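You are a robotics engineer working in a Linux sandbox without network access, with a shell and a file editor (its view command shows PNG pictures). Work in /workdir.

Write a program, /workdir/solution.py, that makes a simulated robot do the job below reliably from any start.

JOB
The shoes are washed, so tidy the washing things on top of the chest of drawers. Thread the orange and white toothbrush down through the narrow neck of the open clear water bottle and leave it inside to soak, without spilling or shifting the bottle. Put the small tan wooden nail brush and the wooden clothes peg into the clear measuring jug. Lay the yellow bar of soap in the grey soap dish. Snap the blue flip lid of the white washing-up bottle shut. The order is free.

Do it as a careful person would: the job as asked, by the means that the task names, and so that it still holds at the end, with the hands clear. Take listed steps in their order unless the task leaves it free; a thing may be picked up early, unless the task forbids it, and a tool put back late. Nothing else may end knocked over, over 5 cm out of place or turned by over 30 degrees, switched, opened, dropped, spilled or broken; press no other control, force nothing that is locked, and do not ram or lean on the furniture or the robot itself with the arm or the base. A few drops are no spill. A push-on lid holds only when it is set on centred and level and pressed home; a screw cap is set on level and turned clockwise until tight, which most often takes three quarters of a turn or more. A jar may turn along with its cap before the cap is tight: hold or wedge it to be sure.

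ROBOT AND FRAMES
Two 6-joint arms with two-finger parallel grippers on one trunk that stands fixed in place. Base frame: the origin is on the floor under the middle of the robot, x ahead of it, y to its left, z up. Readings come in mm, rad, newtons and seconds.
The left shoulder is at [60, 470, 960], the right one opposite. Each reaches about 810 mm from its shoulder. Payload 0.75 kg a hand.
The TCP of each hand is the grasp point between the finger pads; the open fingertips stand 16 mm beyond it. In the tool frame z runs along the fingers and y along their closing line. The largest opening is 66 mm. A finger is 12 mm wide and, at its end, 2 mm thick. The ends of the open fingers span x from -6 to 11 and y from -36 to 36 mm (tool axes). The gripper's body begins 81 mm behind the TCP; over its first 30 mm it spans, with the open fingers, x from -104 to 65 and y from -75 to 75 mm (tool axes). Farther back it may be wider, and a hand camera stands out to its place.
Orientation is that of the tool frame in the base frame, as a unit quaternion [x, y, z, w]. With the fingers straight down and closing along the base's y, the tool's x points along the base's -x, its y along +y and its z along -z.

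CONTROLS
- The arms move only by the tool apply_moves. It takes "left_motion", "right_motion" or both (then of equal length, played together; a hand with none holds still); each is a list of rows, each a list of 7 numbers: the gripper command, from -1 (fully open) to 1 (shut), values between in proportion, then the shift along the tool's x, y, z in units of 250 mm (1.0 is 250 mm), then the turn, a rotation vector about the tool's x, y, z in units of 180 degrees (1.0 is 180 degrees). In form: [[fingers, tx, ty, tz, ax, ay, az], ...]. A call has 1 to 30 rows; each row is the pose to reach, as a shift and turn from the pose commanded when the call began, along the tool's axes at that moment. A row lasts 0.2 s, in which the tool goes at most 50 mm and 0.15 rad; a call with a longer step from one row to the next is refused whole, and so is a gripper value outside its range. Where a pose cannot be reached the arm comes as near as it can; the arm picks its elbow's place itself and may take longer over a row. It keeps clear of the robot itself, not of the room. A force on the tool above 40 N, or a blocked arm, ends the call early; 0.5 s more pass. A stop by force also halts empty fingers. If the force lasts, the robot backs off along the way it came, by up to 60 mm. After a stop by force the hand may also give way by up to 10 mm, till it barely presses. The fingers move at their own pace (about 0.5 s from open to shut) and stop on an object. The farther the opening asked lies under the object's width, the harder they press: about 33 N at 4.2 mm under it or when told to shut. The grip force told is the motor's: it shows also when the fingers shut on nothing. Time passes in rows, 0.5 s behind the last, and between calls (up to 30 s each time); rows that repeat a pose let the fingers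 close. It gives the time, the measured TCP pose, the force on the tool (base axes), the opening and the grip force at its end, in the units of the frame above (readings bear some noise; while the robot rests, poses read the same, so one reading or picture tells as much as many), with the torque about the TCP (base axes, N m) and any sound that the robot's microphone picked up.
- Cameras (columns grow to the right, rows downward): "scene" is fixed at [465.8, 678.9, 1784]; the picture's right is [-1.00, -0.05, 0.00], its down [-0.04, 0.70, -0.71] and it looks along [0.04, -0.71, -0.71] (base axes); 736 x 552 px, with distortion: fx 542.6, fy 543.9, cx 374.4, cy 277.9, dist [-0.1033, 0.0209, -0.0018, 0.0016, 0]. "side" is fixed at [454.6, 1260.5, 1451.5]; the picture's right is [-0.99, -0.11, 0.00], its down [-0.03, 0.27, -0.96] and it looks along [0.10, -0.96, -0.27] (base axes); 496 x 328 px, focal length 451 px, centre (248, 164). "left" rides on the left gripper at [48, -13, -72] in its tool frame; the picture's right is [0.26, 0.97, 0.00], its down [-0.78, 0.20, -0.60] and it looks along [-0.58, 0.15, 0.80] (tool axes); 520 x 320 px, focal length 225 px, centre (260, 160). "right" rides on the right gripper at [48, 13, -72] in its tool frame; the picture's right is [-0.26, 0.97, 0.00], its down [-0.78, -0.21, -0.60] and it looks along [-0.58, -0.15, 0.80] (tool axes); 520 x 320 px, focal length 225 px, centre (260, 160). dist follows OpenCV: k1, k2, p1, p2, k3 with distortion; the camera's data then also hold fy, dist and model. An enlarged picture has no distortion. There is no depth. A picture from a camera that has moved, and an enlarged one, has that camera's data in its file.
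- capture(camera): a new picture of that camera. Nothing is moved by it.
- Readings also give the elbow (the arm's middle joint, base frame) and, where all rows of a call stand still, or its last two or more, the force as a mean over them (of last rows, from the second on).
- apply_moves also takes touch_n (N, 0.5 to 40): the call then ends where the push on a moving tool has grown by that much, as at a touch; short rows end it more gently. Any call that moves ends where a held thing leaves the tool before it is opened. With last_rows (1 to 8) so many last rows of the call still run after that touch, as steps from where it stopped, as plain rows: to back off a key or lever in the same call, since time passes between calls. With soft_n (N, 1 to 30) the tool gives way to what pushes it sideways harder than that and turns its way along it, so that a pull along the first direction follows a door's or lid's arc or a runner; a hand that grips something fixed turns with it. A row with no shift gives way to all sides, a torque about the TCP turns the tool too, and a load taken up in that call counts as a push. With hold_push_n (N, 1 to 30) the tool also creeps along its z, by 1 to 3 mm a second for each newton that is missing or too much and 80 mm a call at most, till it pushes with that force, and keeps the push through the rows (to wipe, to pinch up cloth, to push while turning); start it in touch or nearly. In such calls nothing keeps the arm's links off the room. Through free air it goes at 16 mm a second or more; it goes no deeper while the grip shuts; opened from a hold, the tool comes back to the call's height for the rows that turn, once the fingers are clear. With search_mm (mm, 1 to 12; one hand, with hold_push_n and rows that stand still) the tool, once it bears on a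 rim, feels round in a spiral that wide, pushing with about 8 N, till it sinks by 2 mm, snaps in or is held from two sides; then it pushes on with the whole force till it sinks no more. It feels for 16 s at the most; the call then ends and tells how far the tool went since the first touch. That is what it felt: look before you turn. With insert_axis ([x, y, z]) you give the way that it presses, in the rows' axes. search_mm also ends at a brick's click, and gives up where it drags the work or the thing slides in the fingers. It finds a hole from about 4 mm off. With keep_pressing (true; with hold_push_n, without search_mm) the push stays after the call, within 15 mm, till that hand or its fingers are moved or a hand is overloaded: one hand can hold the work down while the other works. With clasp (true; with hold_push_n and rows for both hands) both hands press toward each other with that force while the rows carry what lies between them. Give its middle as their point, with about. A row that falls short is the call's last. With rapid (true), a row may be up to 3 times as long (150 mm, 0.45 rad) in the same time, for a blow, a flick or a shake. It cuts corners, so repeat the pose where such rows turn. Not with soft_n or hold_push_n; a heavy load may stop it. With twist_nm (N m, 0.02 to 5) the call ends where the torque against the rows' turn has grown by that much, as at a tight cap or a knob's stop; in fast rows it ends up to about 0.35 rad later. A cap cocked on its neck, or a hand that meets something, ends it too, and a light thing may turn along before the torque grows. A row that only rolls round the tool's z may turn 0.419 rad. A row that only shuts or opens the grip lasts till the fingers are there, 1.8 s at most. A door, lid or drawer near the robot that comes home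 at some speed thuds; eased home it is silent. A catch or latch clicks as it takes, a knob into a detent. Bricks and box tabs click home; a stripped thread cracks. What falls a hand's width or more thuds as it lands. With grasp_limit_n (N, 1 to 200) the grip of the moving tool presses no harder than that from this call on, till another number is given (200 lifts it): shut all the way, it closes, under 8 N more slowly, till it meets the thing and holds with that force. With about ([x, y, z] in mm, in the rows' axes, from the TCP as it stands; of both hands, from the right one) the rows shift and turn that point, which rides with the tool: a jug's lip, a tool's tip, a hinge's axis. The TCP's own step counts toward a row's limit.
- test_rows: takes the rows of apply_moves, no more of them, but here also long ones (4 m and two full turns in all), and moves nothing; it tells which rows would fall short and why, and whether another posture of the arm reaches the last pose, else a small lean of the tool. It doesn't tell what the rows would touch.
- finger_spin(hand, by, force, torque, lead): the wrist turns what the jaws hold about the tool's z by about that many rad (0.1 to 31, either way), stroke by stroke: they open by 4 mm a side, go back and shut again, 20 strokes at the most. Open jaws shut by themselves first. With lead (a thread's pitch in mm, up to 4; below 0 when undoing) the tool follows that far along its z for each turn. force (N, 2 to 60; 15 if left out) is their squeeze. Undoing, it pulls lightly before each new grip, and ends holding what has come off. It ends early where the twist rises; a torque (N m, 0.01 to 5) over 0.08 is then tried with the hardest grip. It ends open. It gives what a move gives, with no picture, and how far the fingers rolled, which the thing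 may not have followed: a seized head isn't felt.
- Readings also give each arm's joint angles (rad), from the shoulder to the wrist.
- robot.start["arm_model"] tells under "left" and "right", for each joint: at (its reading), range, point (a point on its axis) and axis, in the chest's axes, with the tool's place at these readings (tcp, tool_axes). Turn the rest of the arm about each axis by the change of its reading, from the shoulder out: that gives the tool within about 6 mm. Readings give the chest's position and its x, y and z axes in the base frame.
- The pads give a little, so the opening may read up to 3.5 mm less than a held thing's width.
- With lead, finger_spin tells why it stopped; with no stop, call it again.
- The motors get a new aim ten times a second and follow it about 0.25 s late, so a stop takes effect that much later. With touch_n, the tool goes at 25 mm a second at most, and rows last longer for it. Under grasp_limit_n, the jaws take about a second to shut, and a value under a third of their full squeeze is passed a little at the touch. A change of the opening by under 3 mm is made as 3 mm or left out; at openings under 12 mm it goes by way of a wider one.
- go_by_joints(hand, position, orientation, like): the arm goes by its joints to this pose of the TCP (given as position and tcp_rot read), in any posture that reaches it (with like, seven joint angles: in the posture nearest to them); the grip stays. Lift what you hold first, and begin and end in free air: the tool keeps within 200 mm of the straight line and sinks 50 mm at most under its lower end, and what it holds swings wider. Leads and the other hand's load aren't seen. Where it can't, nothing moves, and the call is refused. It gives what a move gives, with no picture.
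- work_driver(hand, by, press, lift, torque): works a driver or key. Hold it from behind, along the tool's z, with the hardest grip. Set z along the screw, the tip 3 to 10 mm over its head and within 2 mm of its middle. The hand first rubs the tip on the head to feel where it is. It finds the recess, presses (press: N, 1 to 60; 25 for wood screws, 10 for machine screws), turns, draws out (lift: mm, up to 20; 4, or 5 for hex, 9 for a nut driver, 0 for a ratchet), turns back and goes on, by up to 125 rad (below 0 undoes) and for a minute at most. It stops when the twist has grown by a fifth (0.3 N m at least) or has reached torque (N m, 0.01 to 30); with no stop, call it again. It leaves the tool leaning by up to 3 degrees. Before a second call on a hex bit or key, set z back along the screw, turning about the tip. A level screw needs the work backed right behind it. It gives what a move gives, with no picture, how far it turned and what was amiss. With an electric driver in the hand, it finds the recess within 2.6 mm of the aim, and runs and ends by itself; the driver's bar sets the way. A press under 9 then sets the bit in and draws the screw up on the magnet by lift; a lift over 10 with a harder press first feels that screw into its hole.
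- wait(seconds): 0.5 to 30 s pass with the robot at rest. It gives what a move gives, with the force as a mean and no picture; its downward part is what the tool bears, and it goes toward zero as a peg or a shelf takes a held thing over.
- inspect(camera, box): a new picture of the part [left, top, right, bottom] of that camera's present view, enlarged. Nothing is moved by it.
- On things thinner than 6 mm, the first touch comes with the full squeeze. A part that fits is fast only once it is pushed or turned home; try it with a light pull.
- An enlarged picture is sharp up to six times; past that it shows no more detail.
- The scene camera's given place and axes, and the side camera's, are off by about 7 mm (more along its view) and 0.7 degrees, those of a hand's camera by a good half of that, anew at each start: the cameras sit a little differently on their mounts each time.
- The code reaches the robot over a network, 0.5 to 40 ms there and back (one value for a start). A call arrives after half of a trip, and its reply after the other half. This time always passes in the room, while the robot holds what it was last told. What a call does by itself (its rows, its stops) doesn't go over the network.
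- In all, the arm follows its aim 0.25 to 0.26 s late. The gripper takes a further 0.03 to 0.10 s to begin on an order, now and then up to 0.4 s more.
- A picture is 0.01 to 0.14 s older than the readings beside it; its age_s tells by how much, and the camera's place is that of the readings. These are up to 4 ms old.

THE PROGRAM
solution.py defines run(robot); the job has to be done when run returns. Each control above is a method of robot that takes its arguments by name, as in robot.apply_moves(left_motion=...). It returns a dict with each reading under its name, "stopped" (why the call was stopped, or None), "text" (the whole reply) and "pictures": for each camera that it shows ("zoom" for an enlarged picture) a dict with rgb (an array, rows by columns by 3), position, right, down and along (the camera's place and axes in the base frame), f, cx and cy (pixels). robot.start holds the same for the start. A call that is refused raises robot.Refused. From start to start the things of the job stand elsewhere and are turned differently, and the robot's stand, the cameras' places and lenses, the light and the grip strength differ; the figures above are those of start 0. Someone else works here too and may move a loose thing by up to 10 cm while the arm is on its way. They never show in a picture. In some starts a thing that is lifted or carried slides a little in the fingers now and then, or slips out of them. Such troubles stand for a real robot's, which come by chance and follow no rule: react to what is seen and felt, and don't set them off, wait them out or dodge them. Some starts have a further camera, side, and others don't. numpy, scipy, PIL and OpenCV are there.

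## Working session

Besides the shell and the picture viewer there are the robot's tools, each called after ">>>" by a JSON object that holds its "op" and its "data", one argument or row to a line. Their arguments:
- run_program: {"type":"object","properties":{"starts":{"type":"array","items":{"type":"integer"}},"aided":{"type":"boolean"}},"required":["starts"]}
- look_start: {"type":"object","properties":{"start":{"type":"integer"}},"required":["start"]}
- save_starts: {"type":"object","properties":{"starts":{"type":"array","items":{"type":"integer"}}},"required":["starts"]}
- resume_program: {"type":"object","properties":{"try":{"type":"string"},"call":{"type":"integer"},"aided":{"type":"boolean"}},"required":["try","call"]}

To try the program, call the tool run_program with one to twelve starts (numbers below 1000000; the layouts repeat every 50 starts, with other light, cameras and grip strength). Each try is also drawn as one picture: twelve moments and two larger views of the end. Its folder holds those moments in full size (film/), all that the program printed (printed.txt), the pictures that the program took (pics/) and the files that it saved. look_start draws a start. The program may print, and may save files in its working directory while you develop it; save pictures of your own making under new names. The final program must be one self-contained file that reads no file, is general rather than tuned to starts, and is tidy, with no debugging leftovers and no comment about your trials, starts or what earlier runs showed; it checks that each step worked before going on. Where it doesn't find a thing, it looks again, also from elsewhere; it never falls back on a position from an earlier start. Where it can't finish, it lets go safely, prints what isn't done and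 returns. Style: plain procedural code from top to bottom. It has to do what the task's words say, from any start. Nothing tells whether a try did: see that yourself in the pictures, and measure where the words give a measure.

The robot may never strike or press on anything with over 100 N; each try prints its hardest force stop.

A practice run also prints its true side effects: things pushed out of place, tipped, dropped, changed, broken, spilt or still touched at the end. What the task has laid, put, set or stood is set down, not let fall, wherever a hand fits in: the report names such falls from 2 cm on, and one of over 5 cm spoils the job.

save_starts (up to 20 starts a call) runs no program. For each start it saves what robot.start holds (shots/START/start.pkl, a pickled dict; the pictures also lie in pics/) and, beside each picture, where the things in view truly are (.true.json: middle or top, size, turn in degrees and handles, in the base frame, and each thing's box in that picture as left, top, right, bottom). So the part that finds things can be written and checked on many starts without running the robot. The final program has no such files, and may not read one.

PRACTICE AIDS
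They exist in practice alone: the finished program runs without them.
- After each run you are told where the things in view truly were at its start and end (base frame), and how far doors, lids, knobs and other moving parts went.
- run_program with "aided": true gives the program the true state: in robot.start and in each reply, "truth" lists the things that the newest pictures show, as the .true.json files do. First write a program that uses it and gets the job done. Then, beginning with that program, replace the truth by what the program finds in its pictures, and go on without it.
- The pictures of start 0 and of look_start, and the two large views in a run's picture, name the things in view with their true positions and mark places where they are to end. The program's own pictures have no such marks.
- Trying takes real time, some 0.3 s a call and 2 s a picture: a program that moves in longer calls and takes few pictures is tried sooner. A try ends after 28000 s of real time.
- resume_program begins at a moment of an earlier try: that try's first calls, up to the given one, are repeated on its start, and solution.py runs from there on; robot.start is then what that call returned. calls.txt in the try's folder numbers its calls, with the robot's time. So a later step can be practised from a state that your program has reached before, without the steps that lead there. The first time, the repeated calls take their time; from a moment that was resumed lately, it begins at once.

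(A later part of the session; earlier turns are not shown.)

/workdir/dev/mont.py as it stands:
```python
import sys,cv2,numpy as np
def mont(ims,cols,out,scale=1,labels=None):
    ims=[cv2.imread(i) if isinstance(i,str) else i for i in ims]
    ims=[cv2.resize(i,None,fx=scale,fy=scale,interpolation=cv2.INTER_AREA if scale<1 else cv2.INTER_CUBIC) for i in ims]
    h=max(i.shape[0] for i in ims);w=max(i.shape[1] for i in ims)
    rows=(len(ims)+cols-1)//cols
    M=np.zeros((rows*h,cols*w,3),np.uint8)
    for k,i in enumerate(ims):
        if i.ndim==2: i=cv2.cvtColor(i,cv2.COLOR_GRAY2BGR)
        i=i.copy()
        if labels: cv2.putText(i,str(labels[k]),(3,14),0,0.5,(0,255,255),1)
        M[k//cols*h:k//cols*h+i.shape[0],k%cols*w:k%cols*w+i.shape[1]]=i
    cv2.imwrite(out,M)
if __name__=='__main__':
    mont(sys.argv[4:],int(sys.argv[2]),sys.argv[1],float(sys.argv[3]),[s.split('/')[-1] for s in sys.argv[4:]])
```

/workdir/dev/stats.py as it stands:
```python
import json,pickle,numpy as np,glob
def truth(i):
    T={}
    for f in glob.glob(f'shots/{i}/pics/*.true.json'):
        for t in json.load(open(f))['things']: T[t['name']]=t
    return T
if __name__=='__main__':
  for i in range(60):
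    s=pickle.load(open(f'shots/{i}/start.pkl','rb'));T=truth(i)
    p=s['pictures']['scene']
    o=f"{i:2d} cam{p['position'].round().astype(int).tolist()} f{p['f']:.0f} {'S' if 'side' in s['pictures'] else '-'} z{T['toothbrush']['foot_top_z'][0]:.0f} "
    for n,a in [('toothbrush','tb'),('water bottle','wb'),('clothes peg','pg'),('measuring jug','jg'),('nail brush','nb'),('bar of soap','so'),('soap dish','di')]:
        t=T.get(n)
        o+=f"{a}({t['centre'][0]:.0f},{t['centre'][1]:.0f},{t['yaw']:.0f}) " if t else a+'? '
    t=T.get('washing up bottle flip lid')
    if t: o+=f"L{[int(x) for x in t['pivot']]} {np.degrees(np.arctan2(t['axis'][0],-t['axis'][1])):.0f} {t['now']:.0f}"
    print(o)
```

```bash
cd /workdir; ls runs/004_start0 runs/004_start0/*/; cut -c1-420 runs/004_start0/printed.txt | head -40; cat runs/004_start0/calls.txt | head -20; python3 dev/mont.py v/a.png 3 0.9 $(ls runs/004_start0/pics/*zoom*.png | head -6)
```

```text
runs/004_start0:
calls.txt
film
film.png
pics
printed.txt
solution.py

runs/004_start0/film/:
00_0s.png
01_0s.png
02_0s.png
03_0s.png
04_0s.png
05_0s.png
06_2s.png
07_2s.png
08_2s.png
09_2s.png
10_2s.png
11_2s.png

runs/004_start0/pics/:
000_left.json
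000_left.png
000_right.json
000_right.png
000_scene.json
000_scene.png
000_side.json
000_side.png
001_zoom.json
001_zoom.png
002_zoom.json
002_zoom.png
003_zoom.json
003_zoom.png
004_zoom.json
004_zoom.png
005_zoom.json
005_zoom.png
006_zoom.json
006_zoom.png
007_zoom.json
007_zoom.png
008_zoom.json
008_zoom.png
009_zoom.json
009_zoom.png
010_zoom.json
010_zoom.png
012_right.json
012_right.png
013_zoom.json
013_zoom.png
014_zoom.json
014_zoom.png
/workdir/runs/004_start0 2
[{'name': 'toothbrush', 'centre': [610.0, 69.0, 868.0], 'size': [190.0, 15.0, 17.0], 'yaw': 180.0, 'tilt': 0, 'foot_top_z': [860.0, 877.0], 'handles': [[648.0, 69.0, 864.0]]}, {'name': 'water bottle', 'centre': [573.0, -35.0, 966.0], 'size': [64.0, 64.0, 213.0], 'yaw': -170.0, 'tilt': 0, 'foot_top_z': [860.0, 1073.0]}, {'name': 'clothes peg', 'centre': [531.0, 127.0, 865.0], 'size': [72.0, 12.0, 10.0], 'yaw': -125.0,
1.6866214275360107 4.98 times; it has an f, cx and cy of its own {'position': array([ 465.8,  678.9, 1784. ]), 'right': array([-0.9985, -0.0547,  0.    ]), 'down': array([-0.0386,  0.7048, -0.7084]), 'along': array([ 0.0387, -0.7073, -0.7058]), 'f': 2704.1, 'cx': 641.1, 'cy': 489.9, 'age_s': 0.042, 'rgb': (550, 736, 3)} ['stopped', 'text', '4.98 times; it has an f, cx and cy of its own', 'truth', 'pictures']
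1.4839253425598145 5.48 times; it has an f, cx and cy of its own {'position': array([ 465.8,  678.9, 1784. ]), 'right': array([-0.9985, -0.0547,  0.    ]), 'down': array([-0.0386,  0.7048, -0.7084]), 'along': array([ 0.0387, -0.7073, -0.7058]), 'f': 2975.9, 'cx': 502.9, 'cy': 70.8, 'age_s': 0.025, 'rgb': (550, 736, 3)} ['stopped', 'text', '5.48 times; it has an f, cx and cy of its own', 'truth', 'pictures']
1.058666467666626 5.97 times; it has an f, cx and cy of its own {'position': array([ 465.8,  678.9, 1784. ]), 'right': array([-0.9985, -0.0547,  0.    ]), 'down': array([-0.0386,  0.7048, -0.7084]), 'along': array([ 0.0387, -0.7073, -0.7058]), 'f': 3238.6, 'cx': 668.2, 'cy': -430.6, 'age_s': 0.052, 'rgb': (550, 736, 3)} ['stopped', 'text', '5.97 times; it has an f, cx and cy of its own', 'truth', 'pictures']
0.946721076965332 4.35 times; it has an f, cx and cy of its own {'position': array([ 465.8,  678.9, 1784. ]), 'right': array([-0.9985, -0.0547,  0.    ]), 'down': array([-0.0386,  0.7048, -0.7084]), 'along': array([ 0.0387, -0.7073, -0.7058]), 'f': 2361.6, 'cx': 835.3, 'cy': -445.7, 'age_s': 0.035, 'rgb': (550, 736, 3)} ['stopped', 'text', '4.35 times; it has an f, cx and cy of its own', 'truth', 'pictures']
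1.141948938369751 3.92 times; it has an f, cx and cy of its own {'position': array([ 465.8,  678.9, 1784. ]), 'right': array([-0.9985, -0.0547,  0.    ]), 'down': array([-0.0386,  0.7048, -0.7084]), 'along': array([ 0.0387, -0.7073, -0.7058]), 'f': 2129.1, 'cx': 326.2, 'cy': 187.7, 'age_s': 0.051, 'rgb': (550, 736, 3)} ['stopped', 'text', '3.92 times; it has an f, cx and cy of its own', 'truth', 'pictures']
0.8575680255889893 3.72 times; it has an f, cx and cy of its own {'position': array([ 465.8,  678.9, 1784. ]), 'right': array([-0.9985, -0.0547,  0.    ]), 'down': array([-0.0386,  0.7048, -0.7084]), 'along': array([ 0.0387, -0.7073, -0.7058]), 'f': 2018.3, 'cx': -55.1, 'cy': 1026.9, 'age_s': 0.034, 'rgb': (550, 736, 3)} ['stopped', 'text', '3.72 times; it has an f, cx and cy of its own', 'truth', 'pictures']
0.5514910221099854 5.05 times; it has an f, cx and cy of its own {'position': array([ 454.6, 1260.5, 1451.5]), 'right': array([-0.9941, -0.1087,  0.    ]), 'down': array([-0.0294,  0.2686, -0.9628]), 'along': array([ 0.1047, -0.9571, -0.2702]), 'f': 2273.7, 'cx': 263.1, 'cy': 146.3, 'age_s': 0.043, 'rgb': (328, 496, 3)} ['stopped', 'text', '5.05 times; it has an f, cx and cy of its own', 'truth', 'pictures']
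0.5424375534057617 4.10 times; it has an f, cx and cy of its own {'position': array([ 454.6, 1260.5, 1451.5]), 'right': array([-0.9941, -0.1087,  0.    ]), 'down': array([-0.0294,  0.2686, -0.9628]), 'along': array([ 0.1047, -0.9571, -0.2702]), 'f': 1847.4, 'cx': 198.8, 'cy': 16.4, 'age_s': 0.026, 'rgb': (328, 496, 3)} ['stopped', 'text', '4.10 times; it has an f, cx and cy of its own', 'truth', 'pictures']
0.4995698928833008 3.82 times; it has an f, cx and cy of its own {'position': array([ 454.6, 1260.5, 1451.5]), 'right': array([-0.9941, -0.1087,  0.    ]), 'down': array([-0.0294,  0.2686, -0.9628]), 'along': array([ 0.1047, -0.9571, -0.2702]), 'f': 1719.2, 'cx': 335.8, 'cy': -154.6, 'age_s': 0.033, 'rgb': (328, 496, 3)} ['stopped', 'text', '3.82 times; it has an f, cx and cy of its own', 'truth', 'pictures']
0.3774747848510742 4.10 times; it has an f, cx and cy of its own {'position': array([ 454.6, 1260.5, 1451.5]), 'right': array([-0.9941, -0.1087,  0.    ]), 'down': array([-0.0294,  0.2686, -0.9628]), 'along': array([ 0.1047, -0.9571, -0.2702]), 'f': 1847.4, 'cx': -129.2, 'cy': 467.4, 'age_s': 0.039, 'rgb': (328, 496, 3)} ['stopped', 'text', '4.10 times; it has an f, cx and cy of its own', 'truth', 'pictures']
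time_s: 1.7
left_position: [300.3, 469.5, 1158.0]
left_tcp_rot: [-0.001, 1.0, 0.0, -0.004]
left_wrist_force: [-0.4, -0.2, -1.4]
left_mean force: [-0.75, 0.32, -0.99]
left_torque: [-0.05, -0.26, 0.0]
left_grip_width: 66.0
left_grip_force: 0.0
left_joint angles: [0.002, -0.337, 0.0, 1.585, 0.0, 1.901, 0.002]
left_elbow: [17.0, 470.3, 1263.0]
right_position: [300.5, -469.6, 1158.6]
right_tcp_rot: [0.001, 1.0, 0.001, -0.003]
right_wrist_force: [-1.3, -0.8, -1.6]
right_mean force: [-0.75, 0.18, -1.51]
right_torque: [-0.01, -0.24, -0.03]
right_grip_width: 0.0
right_grip_force: 23.5
right_joint angles: [0.0, -0.337, 0.0, 1.583, 0.002, 1.901, 0.002]
right_elbow: [17.0, -470.0, 1262.9]
right joints allow a turn about the tool's z of: [2.967, -2.967]
chest position: [-0.1, -0.0, 960.2]
chest axes: [[1.0, 0.0, 0.0], [0.0, 1.0, 0.0], [0.0, 0.0, 1.0]] [] [{'name': 'toothbrush', 'centre': [610.0, 69.0, 868.0], 'size': [190.0, 15.0, 17.0], 'yaw': 180.0, 'tilt': 0, 'foot_top_z': [860.0, 877.0], 'handles': [[648.0, 69.0, 864.0]]}, {'name': 'water bottle', 'centre': [573.0, -35.0, 966.0], 'size': [64.0, 64.0, 213.0], 'yaw': -170.0, 'tilt': 0, 'foot_top_z': [860.0, 1073.0]}, {'name': 'clothes peg', 'centre'
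taken ['right']
1.00 times; it has an f, cx and cy of its own {'position': array([ 253.2, -455.8, 1232.2]), 'right': array([ 0.2585,  0.966 , -0.0011]), 'down': array([ 0.7792, -0.2078,  0.5915]), 'along': array([ 0.5711, -0.1537, -0.8064]), 'f': 225.4, 'cx': 260.0, 'cy': 160.0, 'age_s': 0.044, 'rgb': (320, 520, 3)}
0.92 times; it has an f, cx and cy of its own {'position': array([ 465.8,  678.9, 1784. ]), 'right': array([-0.9985, -0.0547,  0.    ]), 'down': array([-0.0386,  0.7048, -0.7084]), 'along': array([ 0.0387, -0.7073, -0.7058]), 'f': 501.2, 'cx': 375.9, 'cy': 275.6, 'age_s': 0.046, 'rgb': (550, 736, 3)}
{'stopped': None, 'text': 'right hand would fall short: row 1, 2 (row 1: joint 5 at its end (1 is at the shoulder); short by 101.0 mm and 0.0 rad; no clear posture reaches the last pose from here)', 'right hand would fall short': 'row 1, 2 (row 1: joint 5 at its end (1 is at the shoulder); short by 101.0 mm and 0.0 rad; no clear posture reaches the last pose from here)', 'truth': [{'name': 'toothbrush', 'centre': [61
1 0.1 s inspect
2 0.1 s inspect
3 0.2 s inspect
4 0.2 s inspect
5 0.3 s inspect
6 0.3 s inspect
7 0.4 s inspect
8 0.4 s inspect
9 0.5 s inspect
10 0.5 s inspect
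11 1.7 s apply_moves
12 1.7 s capture
13 1.7 s inspect
14 1.8 s inspect
15 1.8 s test_rows
```

View /workdir/v/a.png

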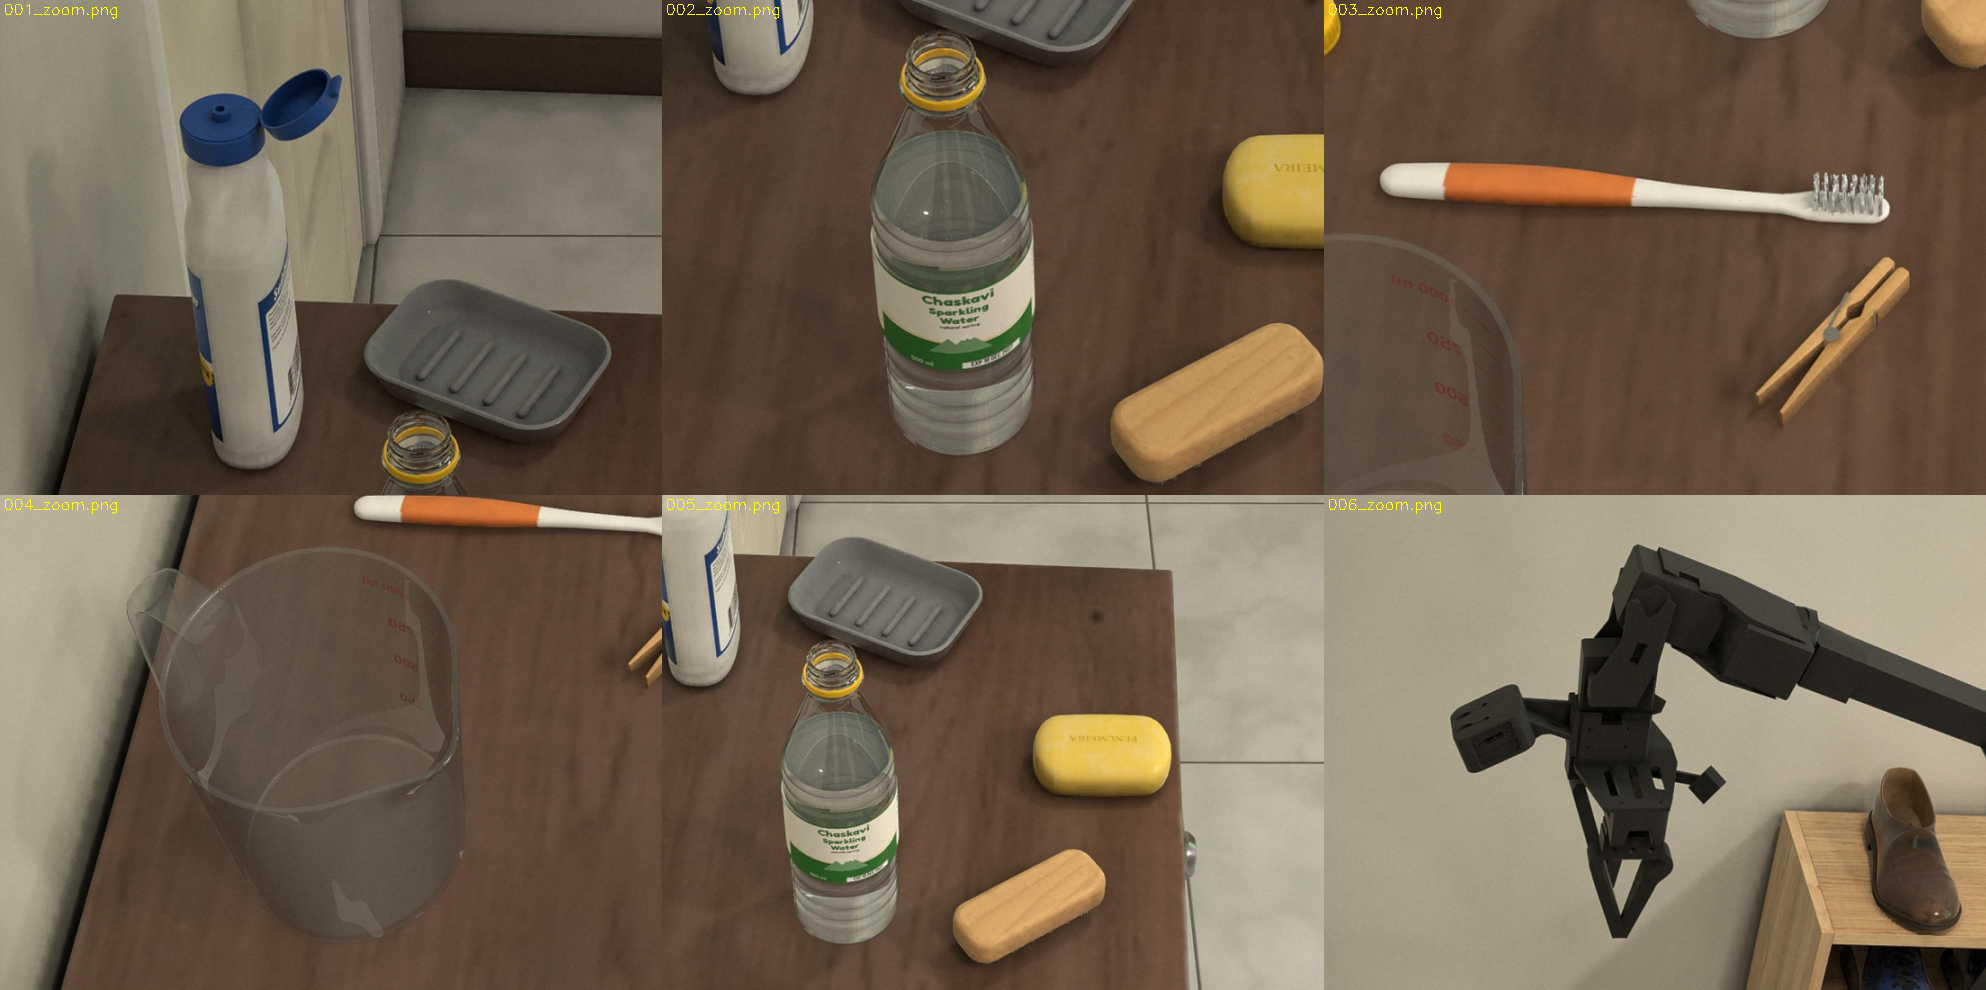

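```bash
cd /workdir; cat > dev/lib0.py <<'E'
import numpy as np, cv2, pickle
from scipy.spatial.transform import Rotation as Rot
SH={'left':np.array([60,470,960.]),'right':np.array([60,-470,960.])}
def Rz(a): return Rot.from_rotvec([0,0,a]).as_matrix()
def Ry(a): return Rot.from_rotvec([0,a,0]).as_matrix()
def Rx(a): return Rot.from_rotvec([a,0,0]).as_matrix()
def rv(R): return Rot.from_matrix(R).as_rotvec()
def rm(v): return Rot.from_rotvec(v).as_matrix()
def unit(v): v=np.asarray(v,float); return v/np.linalg.norm(v)
def toolR(az,tilt,roll=0):
    "fingers down, tilted by tilt toward azimuth az, rolled about tool z (deg)"
    return Rz(np.radians(az))@Ry(np.pi-np.radians(tilt))@Rz(np.radians(roll))
S={'log':[]}
def init(robot):
    S['robot']=robot;S['r']=robot.start
    for h in SH:
        S[h]={'p':pose(h)[0],'R':pose(h)[1],'g':-1. if robot.start[h+'_grip_force']<3 else 1.}
def pose(h):
    return np.array(S['r'][h+'_position'],float),Rot.from_quat(S['r'][h+'_tcp_rot']).as_matrix()
def gw(w): return float(np.clip(1-w/33,-1,1))
def move(h,p=None,R=None,g=None,step=30,hold=0,quiet=False,**kw):
    c=S[h]
    p=c['p'] if p is None else np.asarray(p,float);R=c['R'] if R is None else R
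    if g is not None:c['g']=g
    while True:
        d=c['R'].T@(p-c['p']);w=rv(c['R'].T@R)
        n=max(1,int(np.ceil(max(np.linalg.norm(d)/step,np.linalg.norm(w)/0.13))))
        m=min(n,30-hold)
        rows=[[c['g'],*(d*k/n/250),*(w*k/n/np.pi)] for k in range(1,m+1)]
        rows+=[rows[-1]]*hold
        r=S['robot'].apply_moves(**{h+'_motion':[[float(x) for x in q] for q in rows]},**kw);S['r']=r
        c['p']=c['p']+c['R']@d*m/n;c['R']=c['R']@rm(w*m/n)
        if r['stopped']:
            print('STOP',r['stopped']);c['p'],c['R']=pose(h);break
        if m==n:break
    pm,Rm=pose(h)
    extra={k:v for k,v in r.items() if not k.startswith(('left_','right_','chest','time','text','truth','pictures','stopped')) and 'allow a turn' not in k}
    if not quiet: print(f"t{r['time_s']:.1f}",h,'cmd',p.round(1),'err',(pm-p).round(1),'rot',np.degrees(rv(Rm@R.T)).round(1),'F',r[h+'_wrist_force'],'w',r[h+'_grip_width'],r[h+'_grip_force'],'q',r[h+'_joint angles'],extra or '')
    return r
def shot(cam,box=None,tag=''):
    r=S['robot'].capture(camera=cam) if box is None else S['robot'].inspect(camera=cam,box=[int(x) for x in box])
    p=r['pictures'][cam if box is None else 'zoom']
    S['log'].append({'cam':cam,'tag':tag,'pic':p,'r':{k:v for k,v in S['r'].items() if k not in('pictures','text')}})
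    return p
def dump(): pickle.dump(S['log'],open('log.pkl','wb'))
def proj(p,X):
    X=np.asarray(X,float)
    c=(X-p['position'])@np.array([p['right'],p['down'],p['along']]).T
    x,y=c[...,0]/c[...,2],c[...,1]/c[...,2]
    if 'dist' in p:
        k1,k2,p1,p2,k3=p['dist'];r2=x*x+y*y;k=1+k1*r2+k2*r2**2+k3*r2**3
        x,y=x*k+2*p1*x*y+p2*(r2+2*x*x),y*k+p1*(r2+2*y*y)+2*p2*x*y
    return np.stack([x*p['f']+p['cx'],y*p.get('fy',p['f'])+p['cy']],-1)
def zoom_at(cam,X,z=6,tag=''):
    p=S['robot'].start['pictures'][cam];H,W=p['rgb'].shape[:2]
    u,v=proj(p,X);w,h=W/z/2,H/z/2
    u=np.clip(u,w,W-w);v=np.clip(v,h,H-h)
    return shot(cam,[u-w,v-h,u+w,v+h],tag)
TR={}
def tr(n):
    for t in S['r'].get('truth',[]): TR[t['name']]=t
    return TR[n]
E
cat > dev/t1.py <<'E'
def run(robot):
    init(robot)
    h='right'
    shot(h,tag='open')
    move(h,g=gw(12),hold=2);shot(h,tag='12')
    move(h,g=1,hold=2);shot(h,tag='shut')
    move(h,[400,-200,1100],toolR(35,15),g=-1);shot(h)
    move(h,[420,-153,1000],toolR(3,0));shot(h)
    move(h,[420,-153,940],toolR(3,0));shot(h)
    zoom_at('scene',pose(h)[0]+[0,0,60],3);zoom_at('side',pose(h)[0]+[0,0,70],3.5)
    print('small steps')
    for ax in range(3):
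        for s in [1,1,1,1,1,1,-1,-1,-1,-1,-1,-1]:
            d=np.zeros(3);d[ax]=2*s
            move(h,S[h]['p']+d)
    move(h,[420,-153,1150],toolR(30,30));shot(h)
    move(h,[520,-100,1200],toolR(15,80));shot(h)
    zoom_at('scene',pose(h)[0]-pose(h)[1][:,2]*80,3);zoom_at('side',pose(h)[0]-pose(h)[1][:,2]*80,3.5)
    for ax in range(3):
        for s in [1,1,1,1,1,1,-1,-1,-1,-1,-1,-1]:
            d=np.zeros(3);d[ax]=2*s
            move(h,S[h]['p']+d)
    move(h,[400,-400,1200],toolR(15,30));shot(h)
    h='left'
    move(h,[480,300,1150],toolR(-20,15));shot(h)
    move(h,[560,280,1100],toolR(-20,15));shot(h)
    move(h,[660,240,1080],toolR(-20,35));shot(h)
    move(h,[500,150,950],toolR(-35,10));shot(h)
    dump()
E
cat dev/lib0.py dev/t1.py > solution.py
```

```text
(no output)
```

>>> {"op": "run_program", "data": {
  "starts": [0],
  "aided": true
}}

```text
start 0: the program ran to its end; ended at 77 s after 101 calls; force stops 0; side effects: jug tipped; jug was pushed out of place; picture: runs/005_start0/film.png
truly, at the start (base frame, mm): toothbrush middle [610.0, 69.0, 868.0], turned 180.0 degrees; water bottle middle [573.0, -35.0, 966.0], turned -170.0 degrees; clothes peg middle [531.0, 127.0, 865.0], turned -125.0 degrees; measuring jug middle [686.0, 234.0, 932.0], turned -29.0 degrees; nail brush middle [463.0, -23.0, 877.0], turned 36.0 degrees; washing up bottle flip lid middle [650.0, -250.0, 1074.0], turned to 150.0 degrees (shut 0.0, open 150.0); bar of soap middle [420.0, -153.0, 875.0], turned 3.0 degrees; soap dish middle [569.0, -287.0, 872.0], turned -25.0 degrees
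truly, at the end (base frame, mm): toothbrush middle [610.0, 69.0, 868.0], turned 180.0 degrees; water bottle middle [573.0, -35.0, 966.0], turned -170.0 degrees; clothes peg middle [531.0, 127.0, 865.0], turned -125.0 degrees; measuring jug middle [596.0, 185.0, 930.0], turned -99.0 degrees; nail brush middle [463.0, -23.0, 877.0], turned 36.0 degrees; washing up bottle flip lid middle [650.0, -250.0, 1074.0], turned to 150.0 degrees (shut 0.0, open 150.0); bar of soap middle [420.0, -153.0, 875.0], turned 3.0 degrees; soap dish middle [569.0, -287.0, 872.0], turned -25.0 degrees; top chest drawer middle [514.0, 0.0, 733.0], slid to 0.0 (shut 0.0, open 313.0); lid middle [750.0, 0.0, 866.0], turned 90.0 degrees; light switch rocker middle [786.0, -430.0, 1243.0], turned to 7.0 degrees (shut -7.0, open 7.0); washing up bottle middle [690.0, -250.0, 963.0], turned 90.0 degrees; second chest drawer middle [514.0, 0.0, 555.0], slid to 0.0 (shut 0.0, open 313.0)
truly, parts that move: washing up bottle flip lid turns from 0 (shut) to 150 (open) degrees: 150 at the start, 150 to 150 on the way, 150 at the end; top chest drawer slides from 0 (shut) to 313 (open) mm: 0 at the start, 0 to 0 on the way, 0 at the end; second chest drawer slides from 0 (shut) to 313 (open) mm: 0 at the start, 0 to 0 on the way, 0 at the end; light switch rocker turns from -7 (shut) to 7 (open) degrees: 7 at the start, 7 to 7 on the way, 7 at the end
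[4.6, 5.6, -2.1] w 66.0 0.1 q [0.873, 0.232, 0.0, 1.384, -1.293, 0.63, 1.346] 
t59.7 right cmd [ 520. -100. 1206.] err [  3.4   6.4 -21.3] rot [-1.9  1.1 -0.1] F [-0.2, -0.2, -6.2] w 66.0 0.0 q [0.873, 0.23, 0.0, 1.384, -1.285, 0.63, 1.335] 
t60.5 right cmd [ 520. -100. 1208.] err [  3.1   6.6 -22.2] rot [-2.   1.3  0.2] F [-1.3, -3.1, -9.2] w 66.0 0.1 q [0.873, 0.23, 0.0, 1.381, -1.274, 0.63, 1.323] 
t61.2 right cmd [ 520. -100. 1210.] err [  3.2   6.7 -20.9] rot [-1.8  1.1  0.2] F [-2.2, -3.8, -8.1] w 66.0 0.1 q [0.873, 0.23, 0.0, 1.37, -1.265, 0.634, 1.311] 
t62.0 right cmd [ 520. -100. 1212.] err [  3.3   6.7 -21.3] rot [-1.8  1.1  0.2] F [-1.4, -4.0, -8.1] w 66.0 0.1 q [0.873, 0.23, 0.0, 1.365, -1.258, 0.634, 1.304] 
t62.7 right cmd [ 520. -100. 1210.] err [  3.2   6.6 -18.3] rot [-1.8  1.   0.2] F [3.9, 3.9, -1.8] w 66.0 0.2 q [0.873, 0.23, 0.0, 1.365, -1.262, 0.634, 1.309] 
t63.4 right cmd [ 520. -100. 1208.] err [  3.5   6.6 -15.8] rot [-1.5  0.9  0.1] F [7.3, 8.8, 2.3] w 66.0 0.1 q [0.873, 0.23, 0.0, 1.365, -1.269, 0.634, 1.316] 
t64.2 right cmd [ 520. -100. 1206.] err [  3.7   5.8 -14.6] rot [-1.3  0.8 -0.2] F [10.1, 13.1, 5.8] w 66.0 0.2 q [0.873, 0.23, 0.0, 1.37, -1.281, 0.634, 1.332] 
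t64.9 right cmd [ 520. -100. 1204.] err [  3.9   5.6 -12.3] rot [-1.2  0.6 -0.3] F [9.4, 11.7, 6.1] w 66.0 0.0 q [0.873, 0.229, 0.0, 1.372, -1.29, 0.634, 1.342] 
t65.7 right cmd [ 520. -100. 1202.] err [  3.7   5.7 -11.7] rot [-1.2  0.6 -0.3] F [9.8, 12.7, 4.6] w 66.0 0.1 q [0.873, 0.229, 0.0, 1.377, -1.297, 0.634, 1.351] 
t66.4 right cmd [ 520. -100. 1200.] err [  3.3   5.5 -13.7] rot [-1.3  0.8 -0.2] F [9.0, 13.1, 5.2] w 66.0 0.0 q [0.873, 0.229, 0.0, 1.389, -1.306, 0.63, 1.363] 
t69.2 right cmd [ 400. -400. 1200.] err [  3.3   0.1 -11.5] rot [-0.6  1.2 -0. ] F [2.4, 1.6, -9.0] w 66.0 0.0 q [0.183, -0.288, 0.0, 1.522, 0.033, 1.408, -0.077] 
t71.8 left cmd [ 480.  300. 1150.] err [-2.9  3.5 -2.9] rot [0.3 0.4 0.3] F [-14.2, 6.7, -10.3] w 66.0 0.0 q [0.386, 0.192, 0.0, 1.049, -0.014, 1.649, 0.04] 
t73.1 left cmd [ 560.  280. 1100.] err [-1.2 -2.9 -3.2] rot [ 0.3  0.  -0.1] F [-22.7, 8.8, -13.7] w 66.0 0.1 q [0.374, 0.518, 0.0, 0.717, -0.012, 1.646, 0.021] 
t74.7 left cmd [ 660.  240. 1080.] err [ 2.4 -1.  -1.2] rot [ 0.3  0.3 -0.1] F [-2.3, 0.6, 2.5] w 66.0 0.1 q [0.372, 0.78, 0.0, 0.41, -0.017, 1.349, 0.019] 
t76.9 left cmd [500. 150. 950.] err [ 3.5  0.2 -8.6] rot [ 1.   0.4 -0.2] F [11.5, -9.0, 1.0] w 66.0 0.1 q [0.63, 0.595, 0.0, 1.098, -0.014, 1.29, 0.016]
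```

```bash
cd /workdir; sed -e 's/ w 66.0.*//' -e 's/ right cmd//' runs/005_start0/printed.txt | head -70 | tr -s ' '; python3 dev/mont.py v/a.png 4 0.9 $(ls runs/005_start0/pics/*{right,left}.png | grep -v 000_);  python3 dev/mont.py v/b.png 2 0.9 $(ls runs/005_start0/pics/*zoom.png)
```

```text
t1.6 [ 300.5 -469.6 1158.6] err [0. 0. 0.] rot [0. 0. 0.] F [-1.3, -0.8, -1.6] w 12.4 0.1 q [0.0, -0.337, 0.0, 1.583, 0.002, 1.901, 0.002] 
t3.0 [ 300.5 -469.6 1158.6] err [0. 0. 0.] rot [-0. 0. -0.1] F [-1.1, 0.6, -1.3] w 0.0 22.8 q [0.0, -0.337, 0.0, 1.583, 0.002, 1.901, 0.002] 
t5.6 [ 400. -200. 1100.] err [-0.9 -3. -1.2] rot [-0.6 0.2 -0.4] F [-12.1, -10.4, -8.5]
t7.2 [ 420. -153. 1000.] err [ 1.5 -2.5 -0.3] rot [-0.8 -0.4 0.2] F [-17.3, -15.1, -8.4]
t8.2 [ 420. -153. 940.] err [ 1.8 -1.4 5.9] rot [-0.4 -0.6 0.2] F [3.0, 2.3, 6.5]
small steps
t9.1 [ 422. -153. 940.] err [-0.1 -1.7 1.9] rot [-0.7 -0.5 0.2] F [-8.9, -6.8, -0.8]
t9.8 [ 424. -153. 940.] err [-1.6 -1.3 -0.6] rot [-0.9 -0.3 0.2] F [-16.2, -14.2, -3.8]
t10.5 [ 426. -153. 940.] err [-1.3 -1.4 -0.6] rot [-0.8 -0.3 0.1] F [-15.8, -13.4, -4.6]
t11.3 [ 428. -153. 940.] err [-0.8 -2. -0.7] rot [-0.8 -0.4 0.1] F [-17.6, -13.1, -4.5]
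t12.0 [ 430. -153. 940.] err [-0.6 -2.1 -0.9] rot [-0.8 -0.4 0.1] F [-17.8, -15.1, -4.5]
t12.8 [ 432. -153. 940.] err [-0.4 -1.1 -1.5] rot [-0.8 -0.4 0.1] F [-16.6, -13.9, -5.0]
t13.5 [ 430. -153. 940.] err [ 2. -1.7 -2. ] rot [-0.8 -0.3 0.1] F [-1.8, -0.4, 1.6]
t14.2 [ 428. -153. 940.] err [ 3. -2.3 -3.9] rot [-1. -0. 0.1] F [9.2, 7.9, 4.9]
t15.0 [ 426. -153. 940.] err [ 2.7 -2.6 -6.7] rot [-1.2 0.2 0.1] F [12.0, 9.0, 3.9]
t15.8 [ 424. -153. 940.] err [ 3.5 -2.5 -8.3] rot [-1.4 0.3 0.1] F [12.3, 9.7, 4.2]
t16.5 [ 422. -153. 940.] err [ 2.4 -2.8 -12.6] rot [-1.6 0.8 0.1] F [15.4, 12.5, 2.6]
t17.2 [ 420. -153. 940.] err [ 2.1 -2.3 -14.1] rot [-1.7 0.9 0.2] F [15.6, 13.8, 2.8]
t18.0 [ 420. -151. 940.] err [ 0.8 -3.7 -15. ] rot [-1.9 0.9 0.2] F [7.4, 5.7, -1.9]
t18.7 [ 420. -149. 940.] err [ -0.3 -4.6 -14.9] rot [-1.9 0.9 0.2] F [-4.2, -3.7, -5.5]
t19.5 [ 420. -147. 940.] err [ 0. -3.9 -11.7] rot [-1.6 0.8 0.2] F [-8.5, -8.0, -7.0]
t20.2 [ 420. -145. 940.] err [ 0.4 -4.5 -9.8] rot [-1.4 0.5 0.2] F [-9.2, -9.2, -6.2]
t20.9 [ 420. -143. 940.] err [ 0.7 -4.3 -7.5] rot [-1.2 0.2 0.2] F [-12.5, -11.1, -5.1]
t21.7 [ 420. -141. 940.] err [ 0.6 -4.4 -5.8] rot [-1.1 0.1 0.2] F [-12.7, -13.3, -4.6]
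t22.4 [ 420. -143. 940.] err [ 0.7 -2.3 -5.7] rot [-1.1 0.1 0.2] F [-2.5, -1.9, -0.5]
t23.2 [ 420. -145. 940.] err [ 0.8 -0.5 -5.7] rot [-1.1 -0. 0.1] F [1.9, 3.4, 1.8]
t23.9 [ 420. -147. 940.] err [ 0.7 -0.3 -7.5] rot [-1.3 0.2 0.1] F [9.2, 10.2, 3.5]
t24.7 [ 420. -149. 940.] err [ 1.9 -0.7 -8.1] rot [-1.4 0.3 0.1] F [11.1, 10.3, 3.2]
t25.4 [ 420. -151. 940.] err [ 1. 0.1 -10.1] rot [-1.5 0.5 0.1] F [13.4, 12.3, 3.3]
t26.1 [ 420. -153. 940.] err [ 1. -0.4 -13. ] rot [-1.6 0.8 0.1] F [14.6, 13.0, 2.8]
t26.9 [ 420. -153. 942.] err [ 1. -0.6 -15. ] rot [-1.6 0.8 0.1] F [6.1, 5.2, -2.7]
t27.6 [ 420. -153. 944.] err [ 0.7 -0.9 -16.8] rot [-1.7 0.9 0.1] F [2.6, 2.8, -4.9]
t28.4 [ 420. -153. 946.] err [ -0.1 -1.9 -18.4] rot [-2. 1.1 0.1] F [-0.2, 1.8, -7.8]
t29.1 [ 420. -153. 948.] err [ -0.7 -2.4 -19.9] rot [-2.2 1.3 0.1] F [-0.9, 0.8, -8.0]
t29.9 [ 420. -153. 950.] err [ -0.5 -2.5 -21.4] rot [-2.1 1.2 0.1] F [6.0, 6.3, -6.4]
t30.6 [ 420. -153. 952.] err [ -1.7 -3.5 -22.4] rot [-2.3 1.5 0.1] F [-1.7, 0.1, -9.8]
t31.4 [ 420. -153. 950.] err [ -0.4 -2.6 -18.7] rot [-2.1 1.3 0.1] F [0.4, 0.5, -6.5]
t32.2 [ 420. -153. 948.] err [ -0.3 -2.5 -16.4] rot [-2.1 1.2 0.1] F [9.6, 8.5, -1.8]
t32.9 [ 420. -153. 946.] err [ 0.7 -1.8 -14.5] rot [-1.9 1. 0.1] F [9.5, 9.2, -0.5]
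t33.7 [ 420. -153. 944.] err [ 1.5 -1. -12.6] rot [-1.6 0.8 0.1] F [9.5, 9.3, 1.2]
t34.4 [ 420. -153. 942.] err [ 1.1 -1.2 -11.6] rot [-1.6 0.8 0.1] F [14.8, 12.5, 3.2]
t35.2 [ 420. -153. 940.] err [ 0.9 -1.4 -11.4] rot [-1.5 0.6 0.1] F [13.7, 12.6, 3.6]
t37.3 [ 420. -153. 1150.] err [ 5.5 3.1 -21.7] rot [-2.4 2.1 -0.5] F [1.0, 0.3, -6.4]
t39.4 [ 520. -100. 1200.] err [ 0.6 -3. 1. ] rot [-0.1 -0. -0.4] F [-4.0, -3.4, 2.0]
t40.3 [ 522. -100. 1200.] err [-0.2 -0.8 -3.5] rot [-0.7 0.2 -0.3] F [-13.5, -12.5, -5.9]
t41.0 [ 524. -100. 1200.] err [-0.2 0.2 -3.9] rot [-0.7 0.2 -0.3] F [-13.7, -12.7, -6.7]
t41.8 [ 526. -100. 1200.] err [-0.7 0.5 -4.2] rot [-0.7 0.2 -0.3] F [-13.4, -13.0, -6.5]
t42.5 [ 528. -100. 1200.] err [-1.2 -0. -5.3] rot [-0.8 0.2 -0.2] F [-12.9, -13.5, -5.4]
t43.2 [ 530. -100. 1200.] err [-1.5 -0.3 -5.3] rot [-0.7 0.1 -0.1] F [-12.4, -11.6, -4.9]
t44.0 [ 532. -100. 1200.] err [-1. 0.2 -4.1] rot [-0.7 0.1 -0.1] F [-14.9, -13.4, -6.5]
t44.7 [ 530. -100. 1200.] err [ 1.2 0.2 -4. ] rot [-0.6 0.1 -0.2] F [0.3, 0.6, 3.8]
t45.5 [ 528. -100. 1200.] err [ 2.6 1. -3.9] rot [-0.6 -0. -0. ] F [6.9, 6.7, 6.4]
t46.3 [ 526. -100. 1200.] err [ 2.9 3. -5. ] rot [-0.6 0.2 0.1] F [7.6, 7.2, 5.4]
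t47.1 [ 524. -100. 1200.] err [ 4. 3.4 -8.9] rot [-0.9 0.4 0.1] F [10.4, 8.4, 5.3]
t47.8 [ 522. -100. 1200.] err [ 4.6 4.4 -11.8] rot [-0.9 0.5 0.2] F [9.7, 10.2, 4.5]
t48.5 [ 520. -100. 1200.] err [ 5.2 5.2 -14.3] rot [-1.2 0.8 0.1] F [12.5, 12.4, 4.7]
t49.3 [ 520. -98. 1200.] err [ 3.8 3.9 -14.3] rot [-1.2 0.8 0.1] F [7.7, 7.7, 1.8]
t50.1 [ 520. -96. 1200.] err [ 2.8 2.5 -14.7] rot [-1.4 0.8 -0. ] F [-4.4, -7.7, -7.6]
t50.8 [ 520. -94. 1200.] err [ 1.8 1.4 -12.3] rot [-1.2 0.6 -0.1] F [-6.0, -10.2, -8.5]
t51.5 [ 520. -92. 1200.] err [ 0.9 0.7 -9.7] rot [-1. 0.5 0.1] F [-7.9, -11.7, -7.4]
t52.3 [ 520. -90. 1200.] err [ 0.2 -0.3 -7.6] rot [-0.9 0.4 0.1] F [-8.5, -13.9, -7.1]
t53.0 [ 520. -88. 1200.] err [-0.5 -0.3 -3.9] rot [-0.6 0.1 -0. ] F [-10.9, -15.2, -7.7]
t53.8 [ 520. -90. 1200.] err [-0.4 1.8 -3.9] rot [-0.6 0.1 -0. ] F [-3.9, -4.3, -1.1]
t54.5 [ 520. -92. 1200.] err [ 0.7 2.5 -4.6] rot [-0.6 0.1 -0. ] F [4.2, 8.2, 5.4]
t55.2 [ 520. -94. 1200.] err [ 1.1 4. -5.1] rot [-0.7 0.1 -0.1] F [4.5, 8.2, 5.2]
t56.0 [ 520. -96. 1200.] err [ 1.6 5. -7.7] rot [-0.9 0.4 -0.1] F [7.6, 10.3, 5.9]
t56.7 [ 520. -98. 1200.] err [ 1.8 6.5 -12.1] rot [-1.2 0.7 -0.1] F [8.4, 12.5, 6.0]
t57.5 [ 520. -100. 1200.] err [ 3.9 6.4 -13.8] rot [-1.3 0.8 -0.2] F [10.3, 14.8, 3.9]
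t58.2 [ 520. -100. 1202.] err [ 3.9 6.3 -16.1] rot [-1.3 0.8 -0.1] F [7.3, 12.3, 1.5]
t59.0 [ 520. -100. 1204.] err [ 3.6 6.2 -18.8] rot [-1.7 0.9 -0.1] F [4.6, 5.6, -2.1]
```

View /workdir/v/a.png

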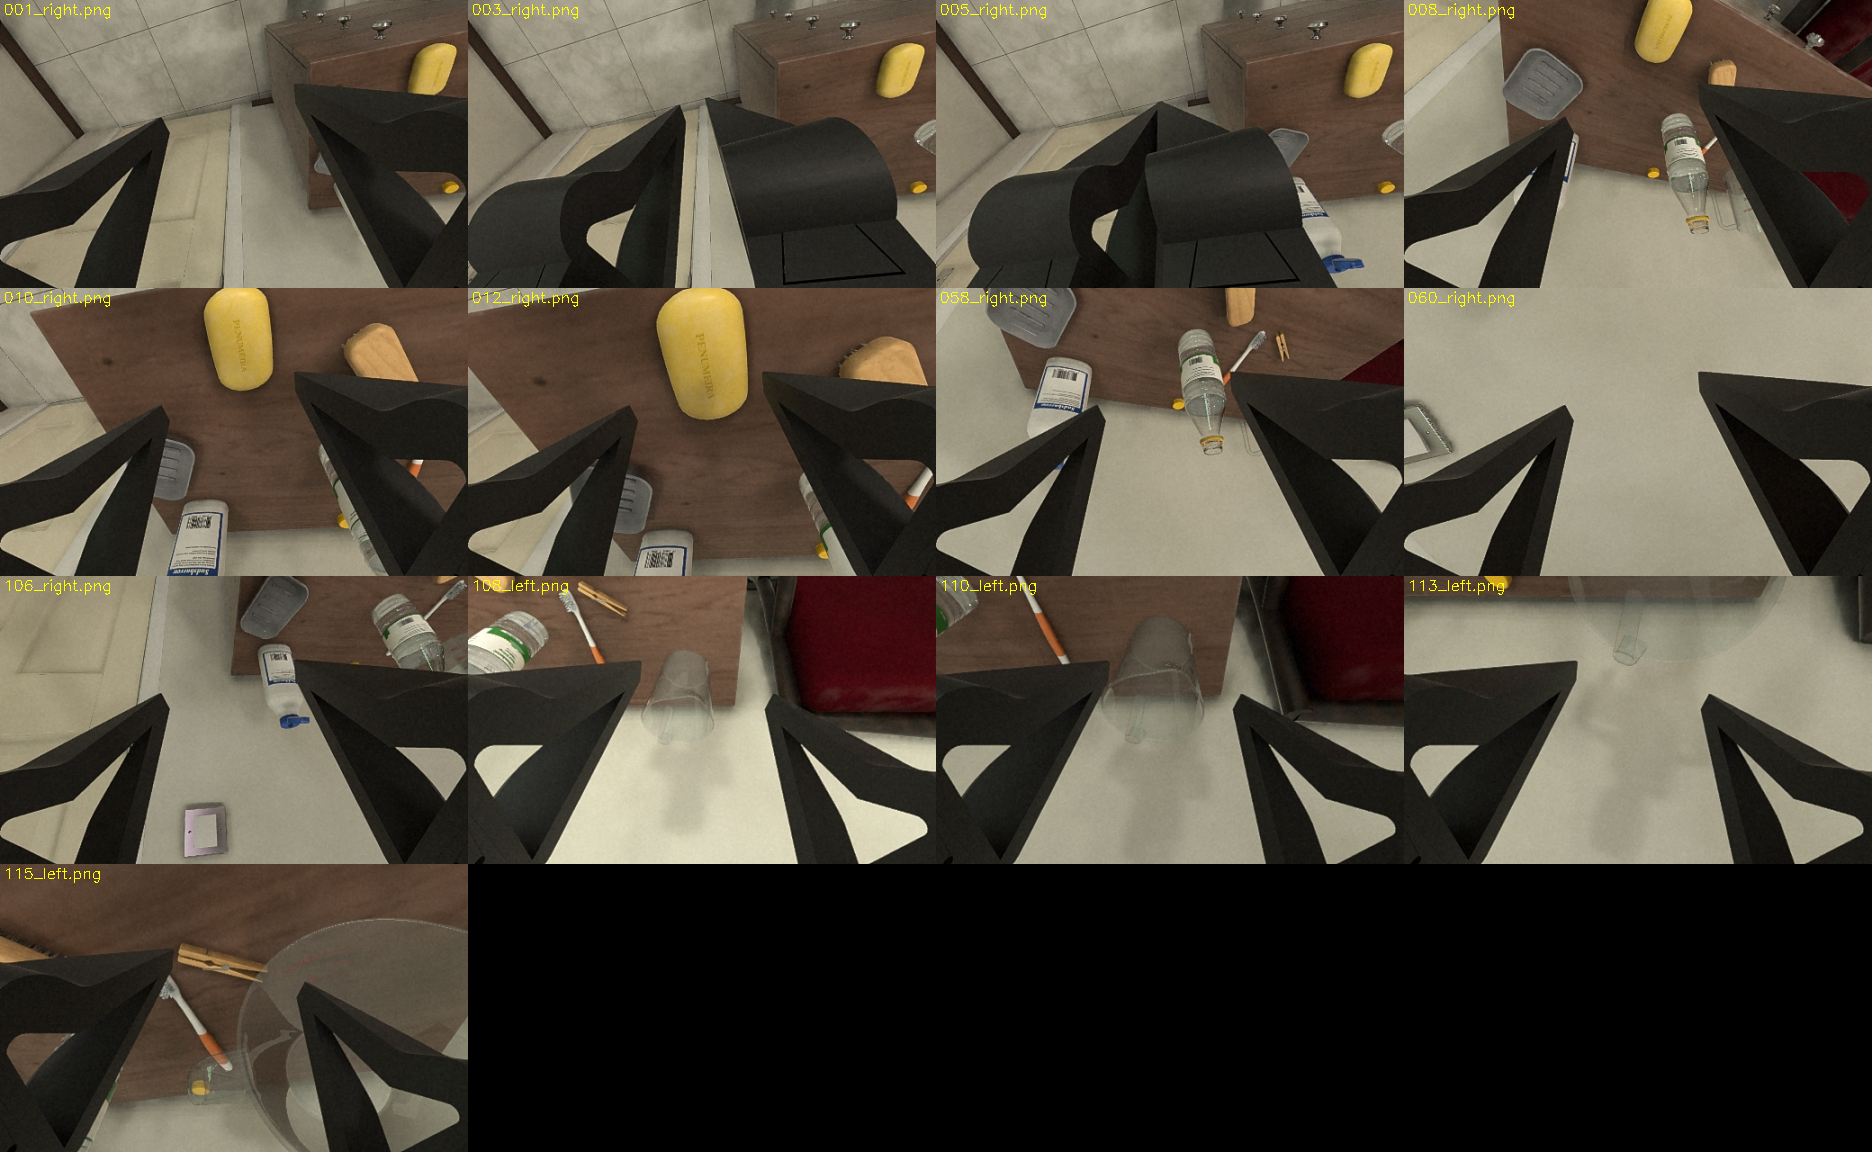

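View /workdir/v/b.png

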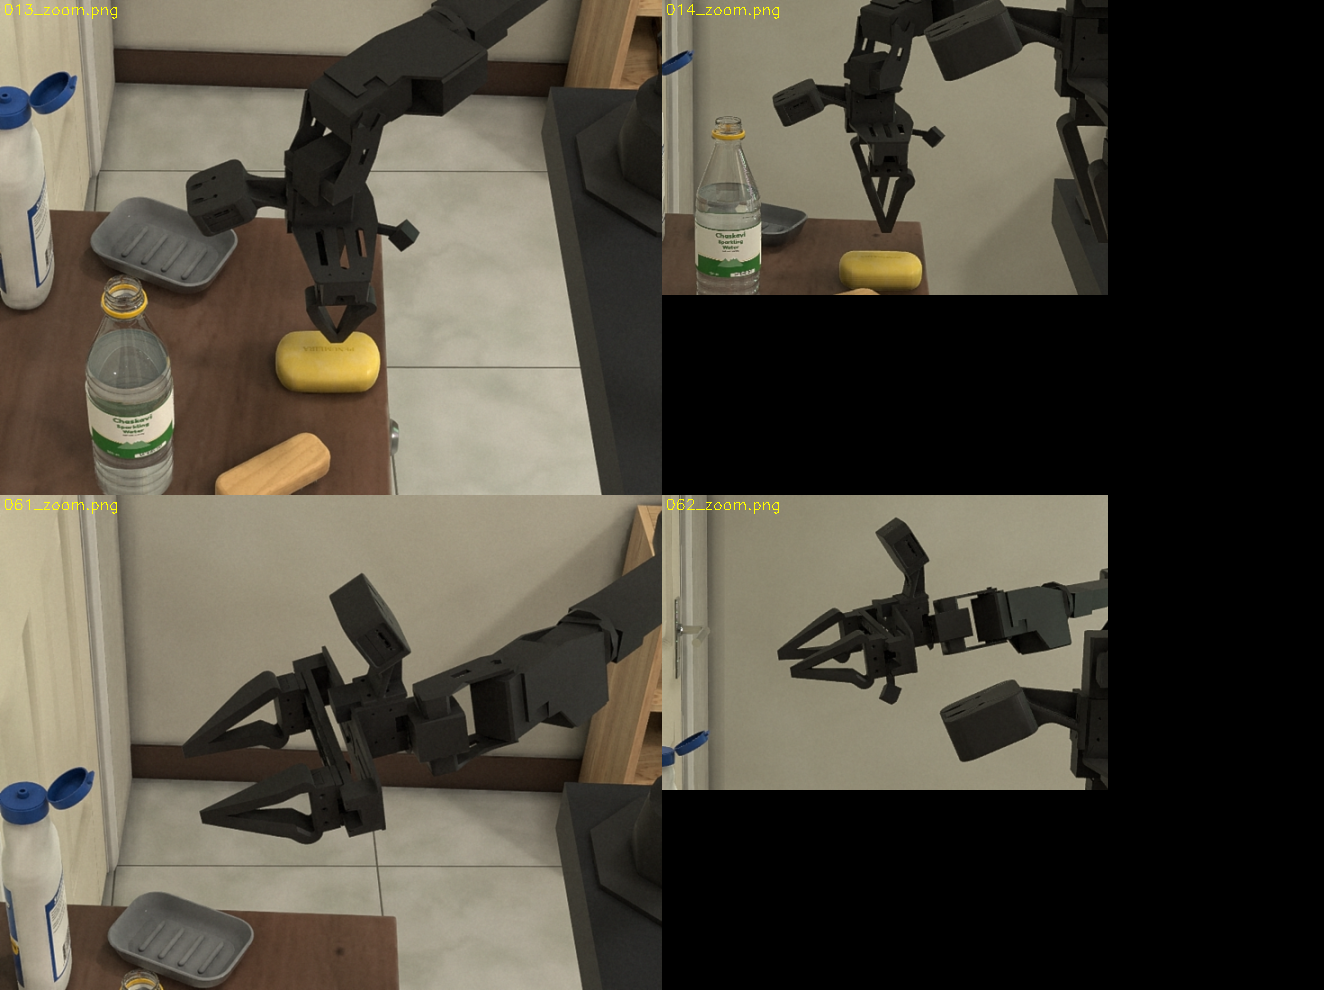

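```bash
cd /workdir; cat > dev/ov.py <<'E'
import sys;sys.path.insert(0,'dev')
from lib0 import *
from mont import mont
from stats import truth
def drawbox(im,p,t,s=1):
    if 'size' not in t: return
    c=np.array(t['centre']);sz=np.array(t['size'])/2;R=Rz(np.radians(t['yaw']))
    V=np.array([[a,b,d] for a in(-1,1) for b in(-1,1) for d in(-1,1)])
    X=c+(V*sz)@R.T
    if ((X-p['position'])@p['along']).min()<10:return
    U=proj(p,X)*s
    for i in range(8):
        for j in range(i):
            if np.abs(V[i]-V[j]).sum()==2: cv2.line(im,tuple(U[i].astype(int)),tuple(U[j].astype(int)),(0,255,0),1,cv2.LINE_AA)
if __name__=='__main__':
    L=pickle.load(open(sys.argv[1]+'/log.pkl','rb'));T=truth(int(sys.argv[1].split('start')[1])%50)
    ims=[]
    for e in L:
        if e['cam'] in SH:
            p=e['pic'];im=cv2.resize(p['rgb'][...,::-1].copy(),None,fx=1.25,fy=1.25)
            for t in T.values(): drawbox(im,p,t,1.25)
            h=e['cam'];P=np.array(e['r'][h+'_position']);R=Rot.from_quat(e['r'][h+'_tcp_rot']).as_matrix();w=e['r'][h+'_grip_width']
            for x in(-6,6):
                for y in(-w/2,w/2): cv2.circle(im,tuple((proj(p,P+R@[x,y,16])*1.25).astype(int)),2,(0,0,255),-1)
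            ims.append(im)
    mont([ims[int(i)] for i in sys.argv[2:]],3,'v/a.png')
E
python3 dev/ov.py runs/005_start0 0 3 4 5 6 8 9 10 2
```

```text
(no output)
```

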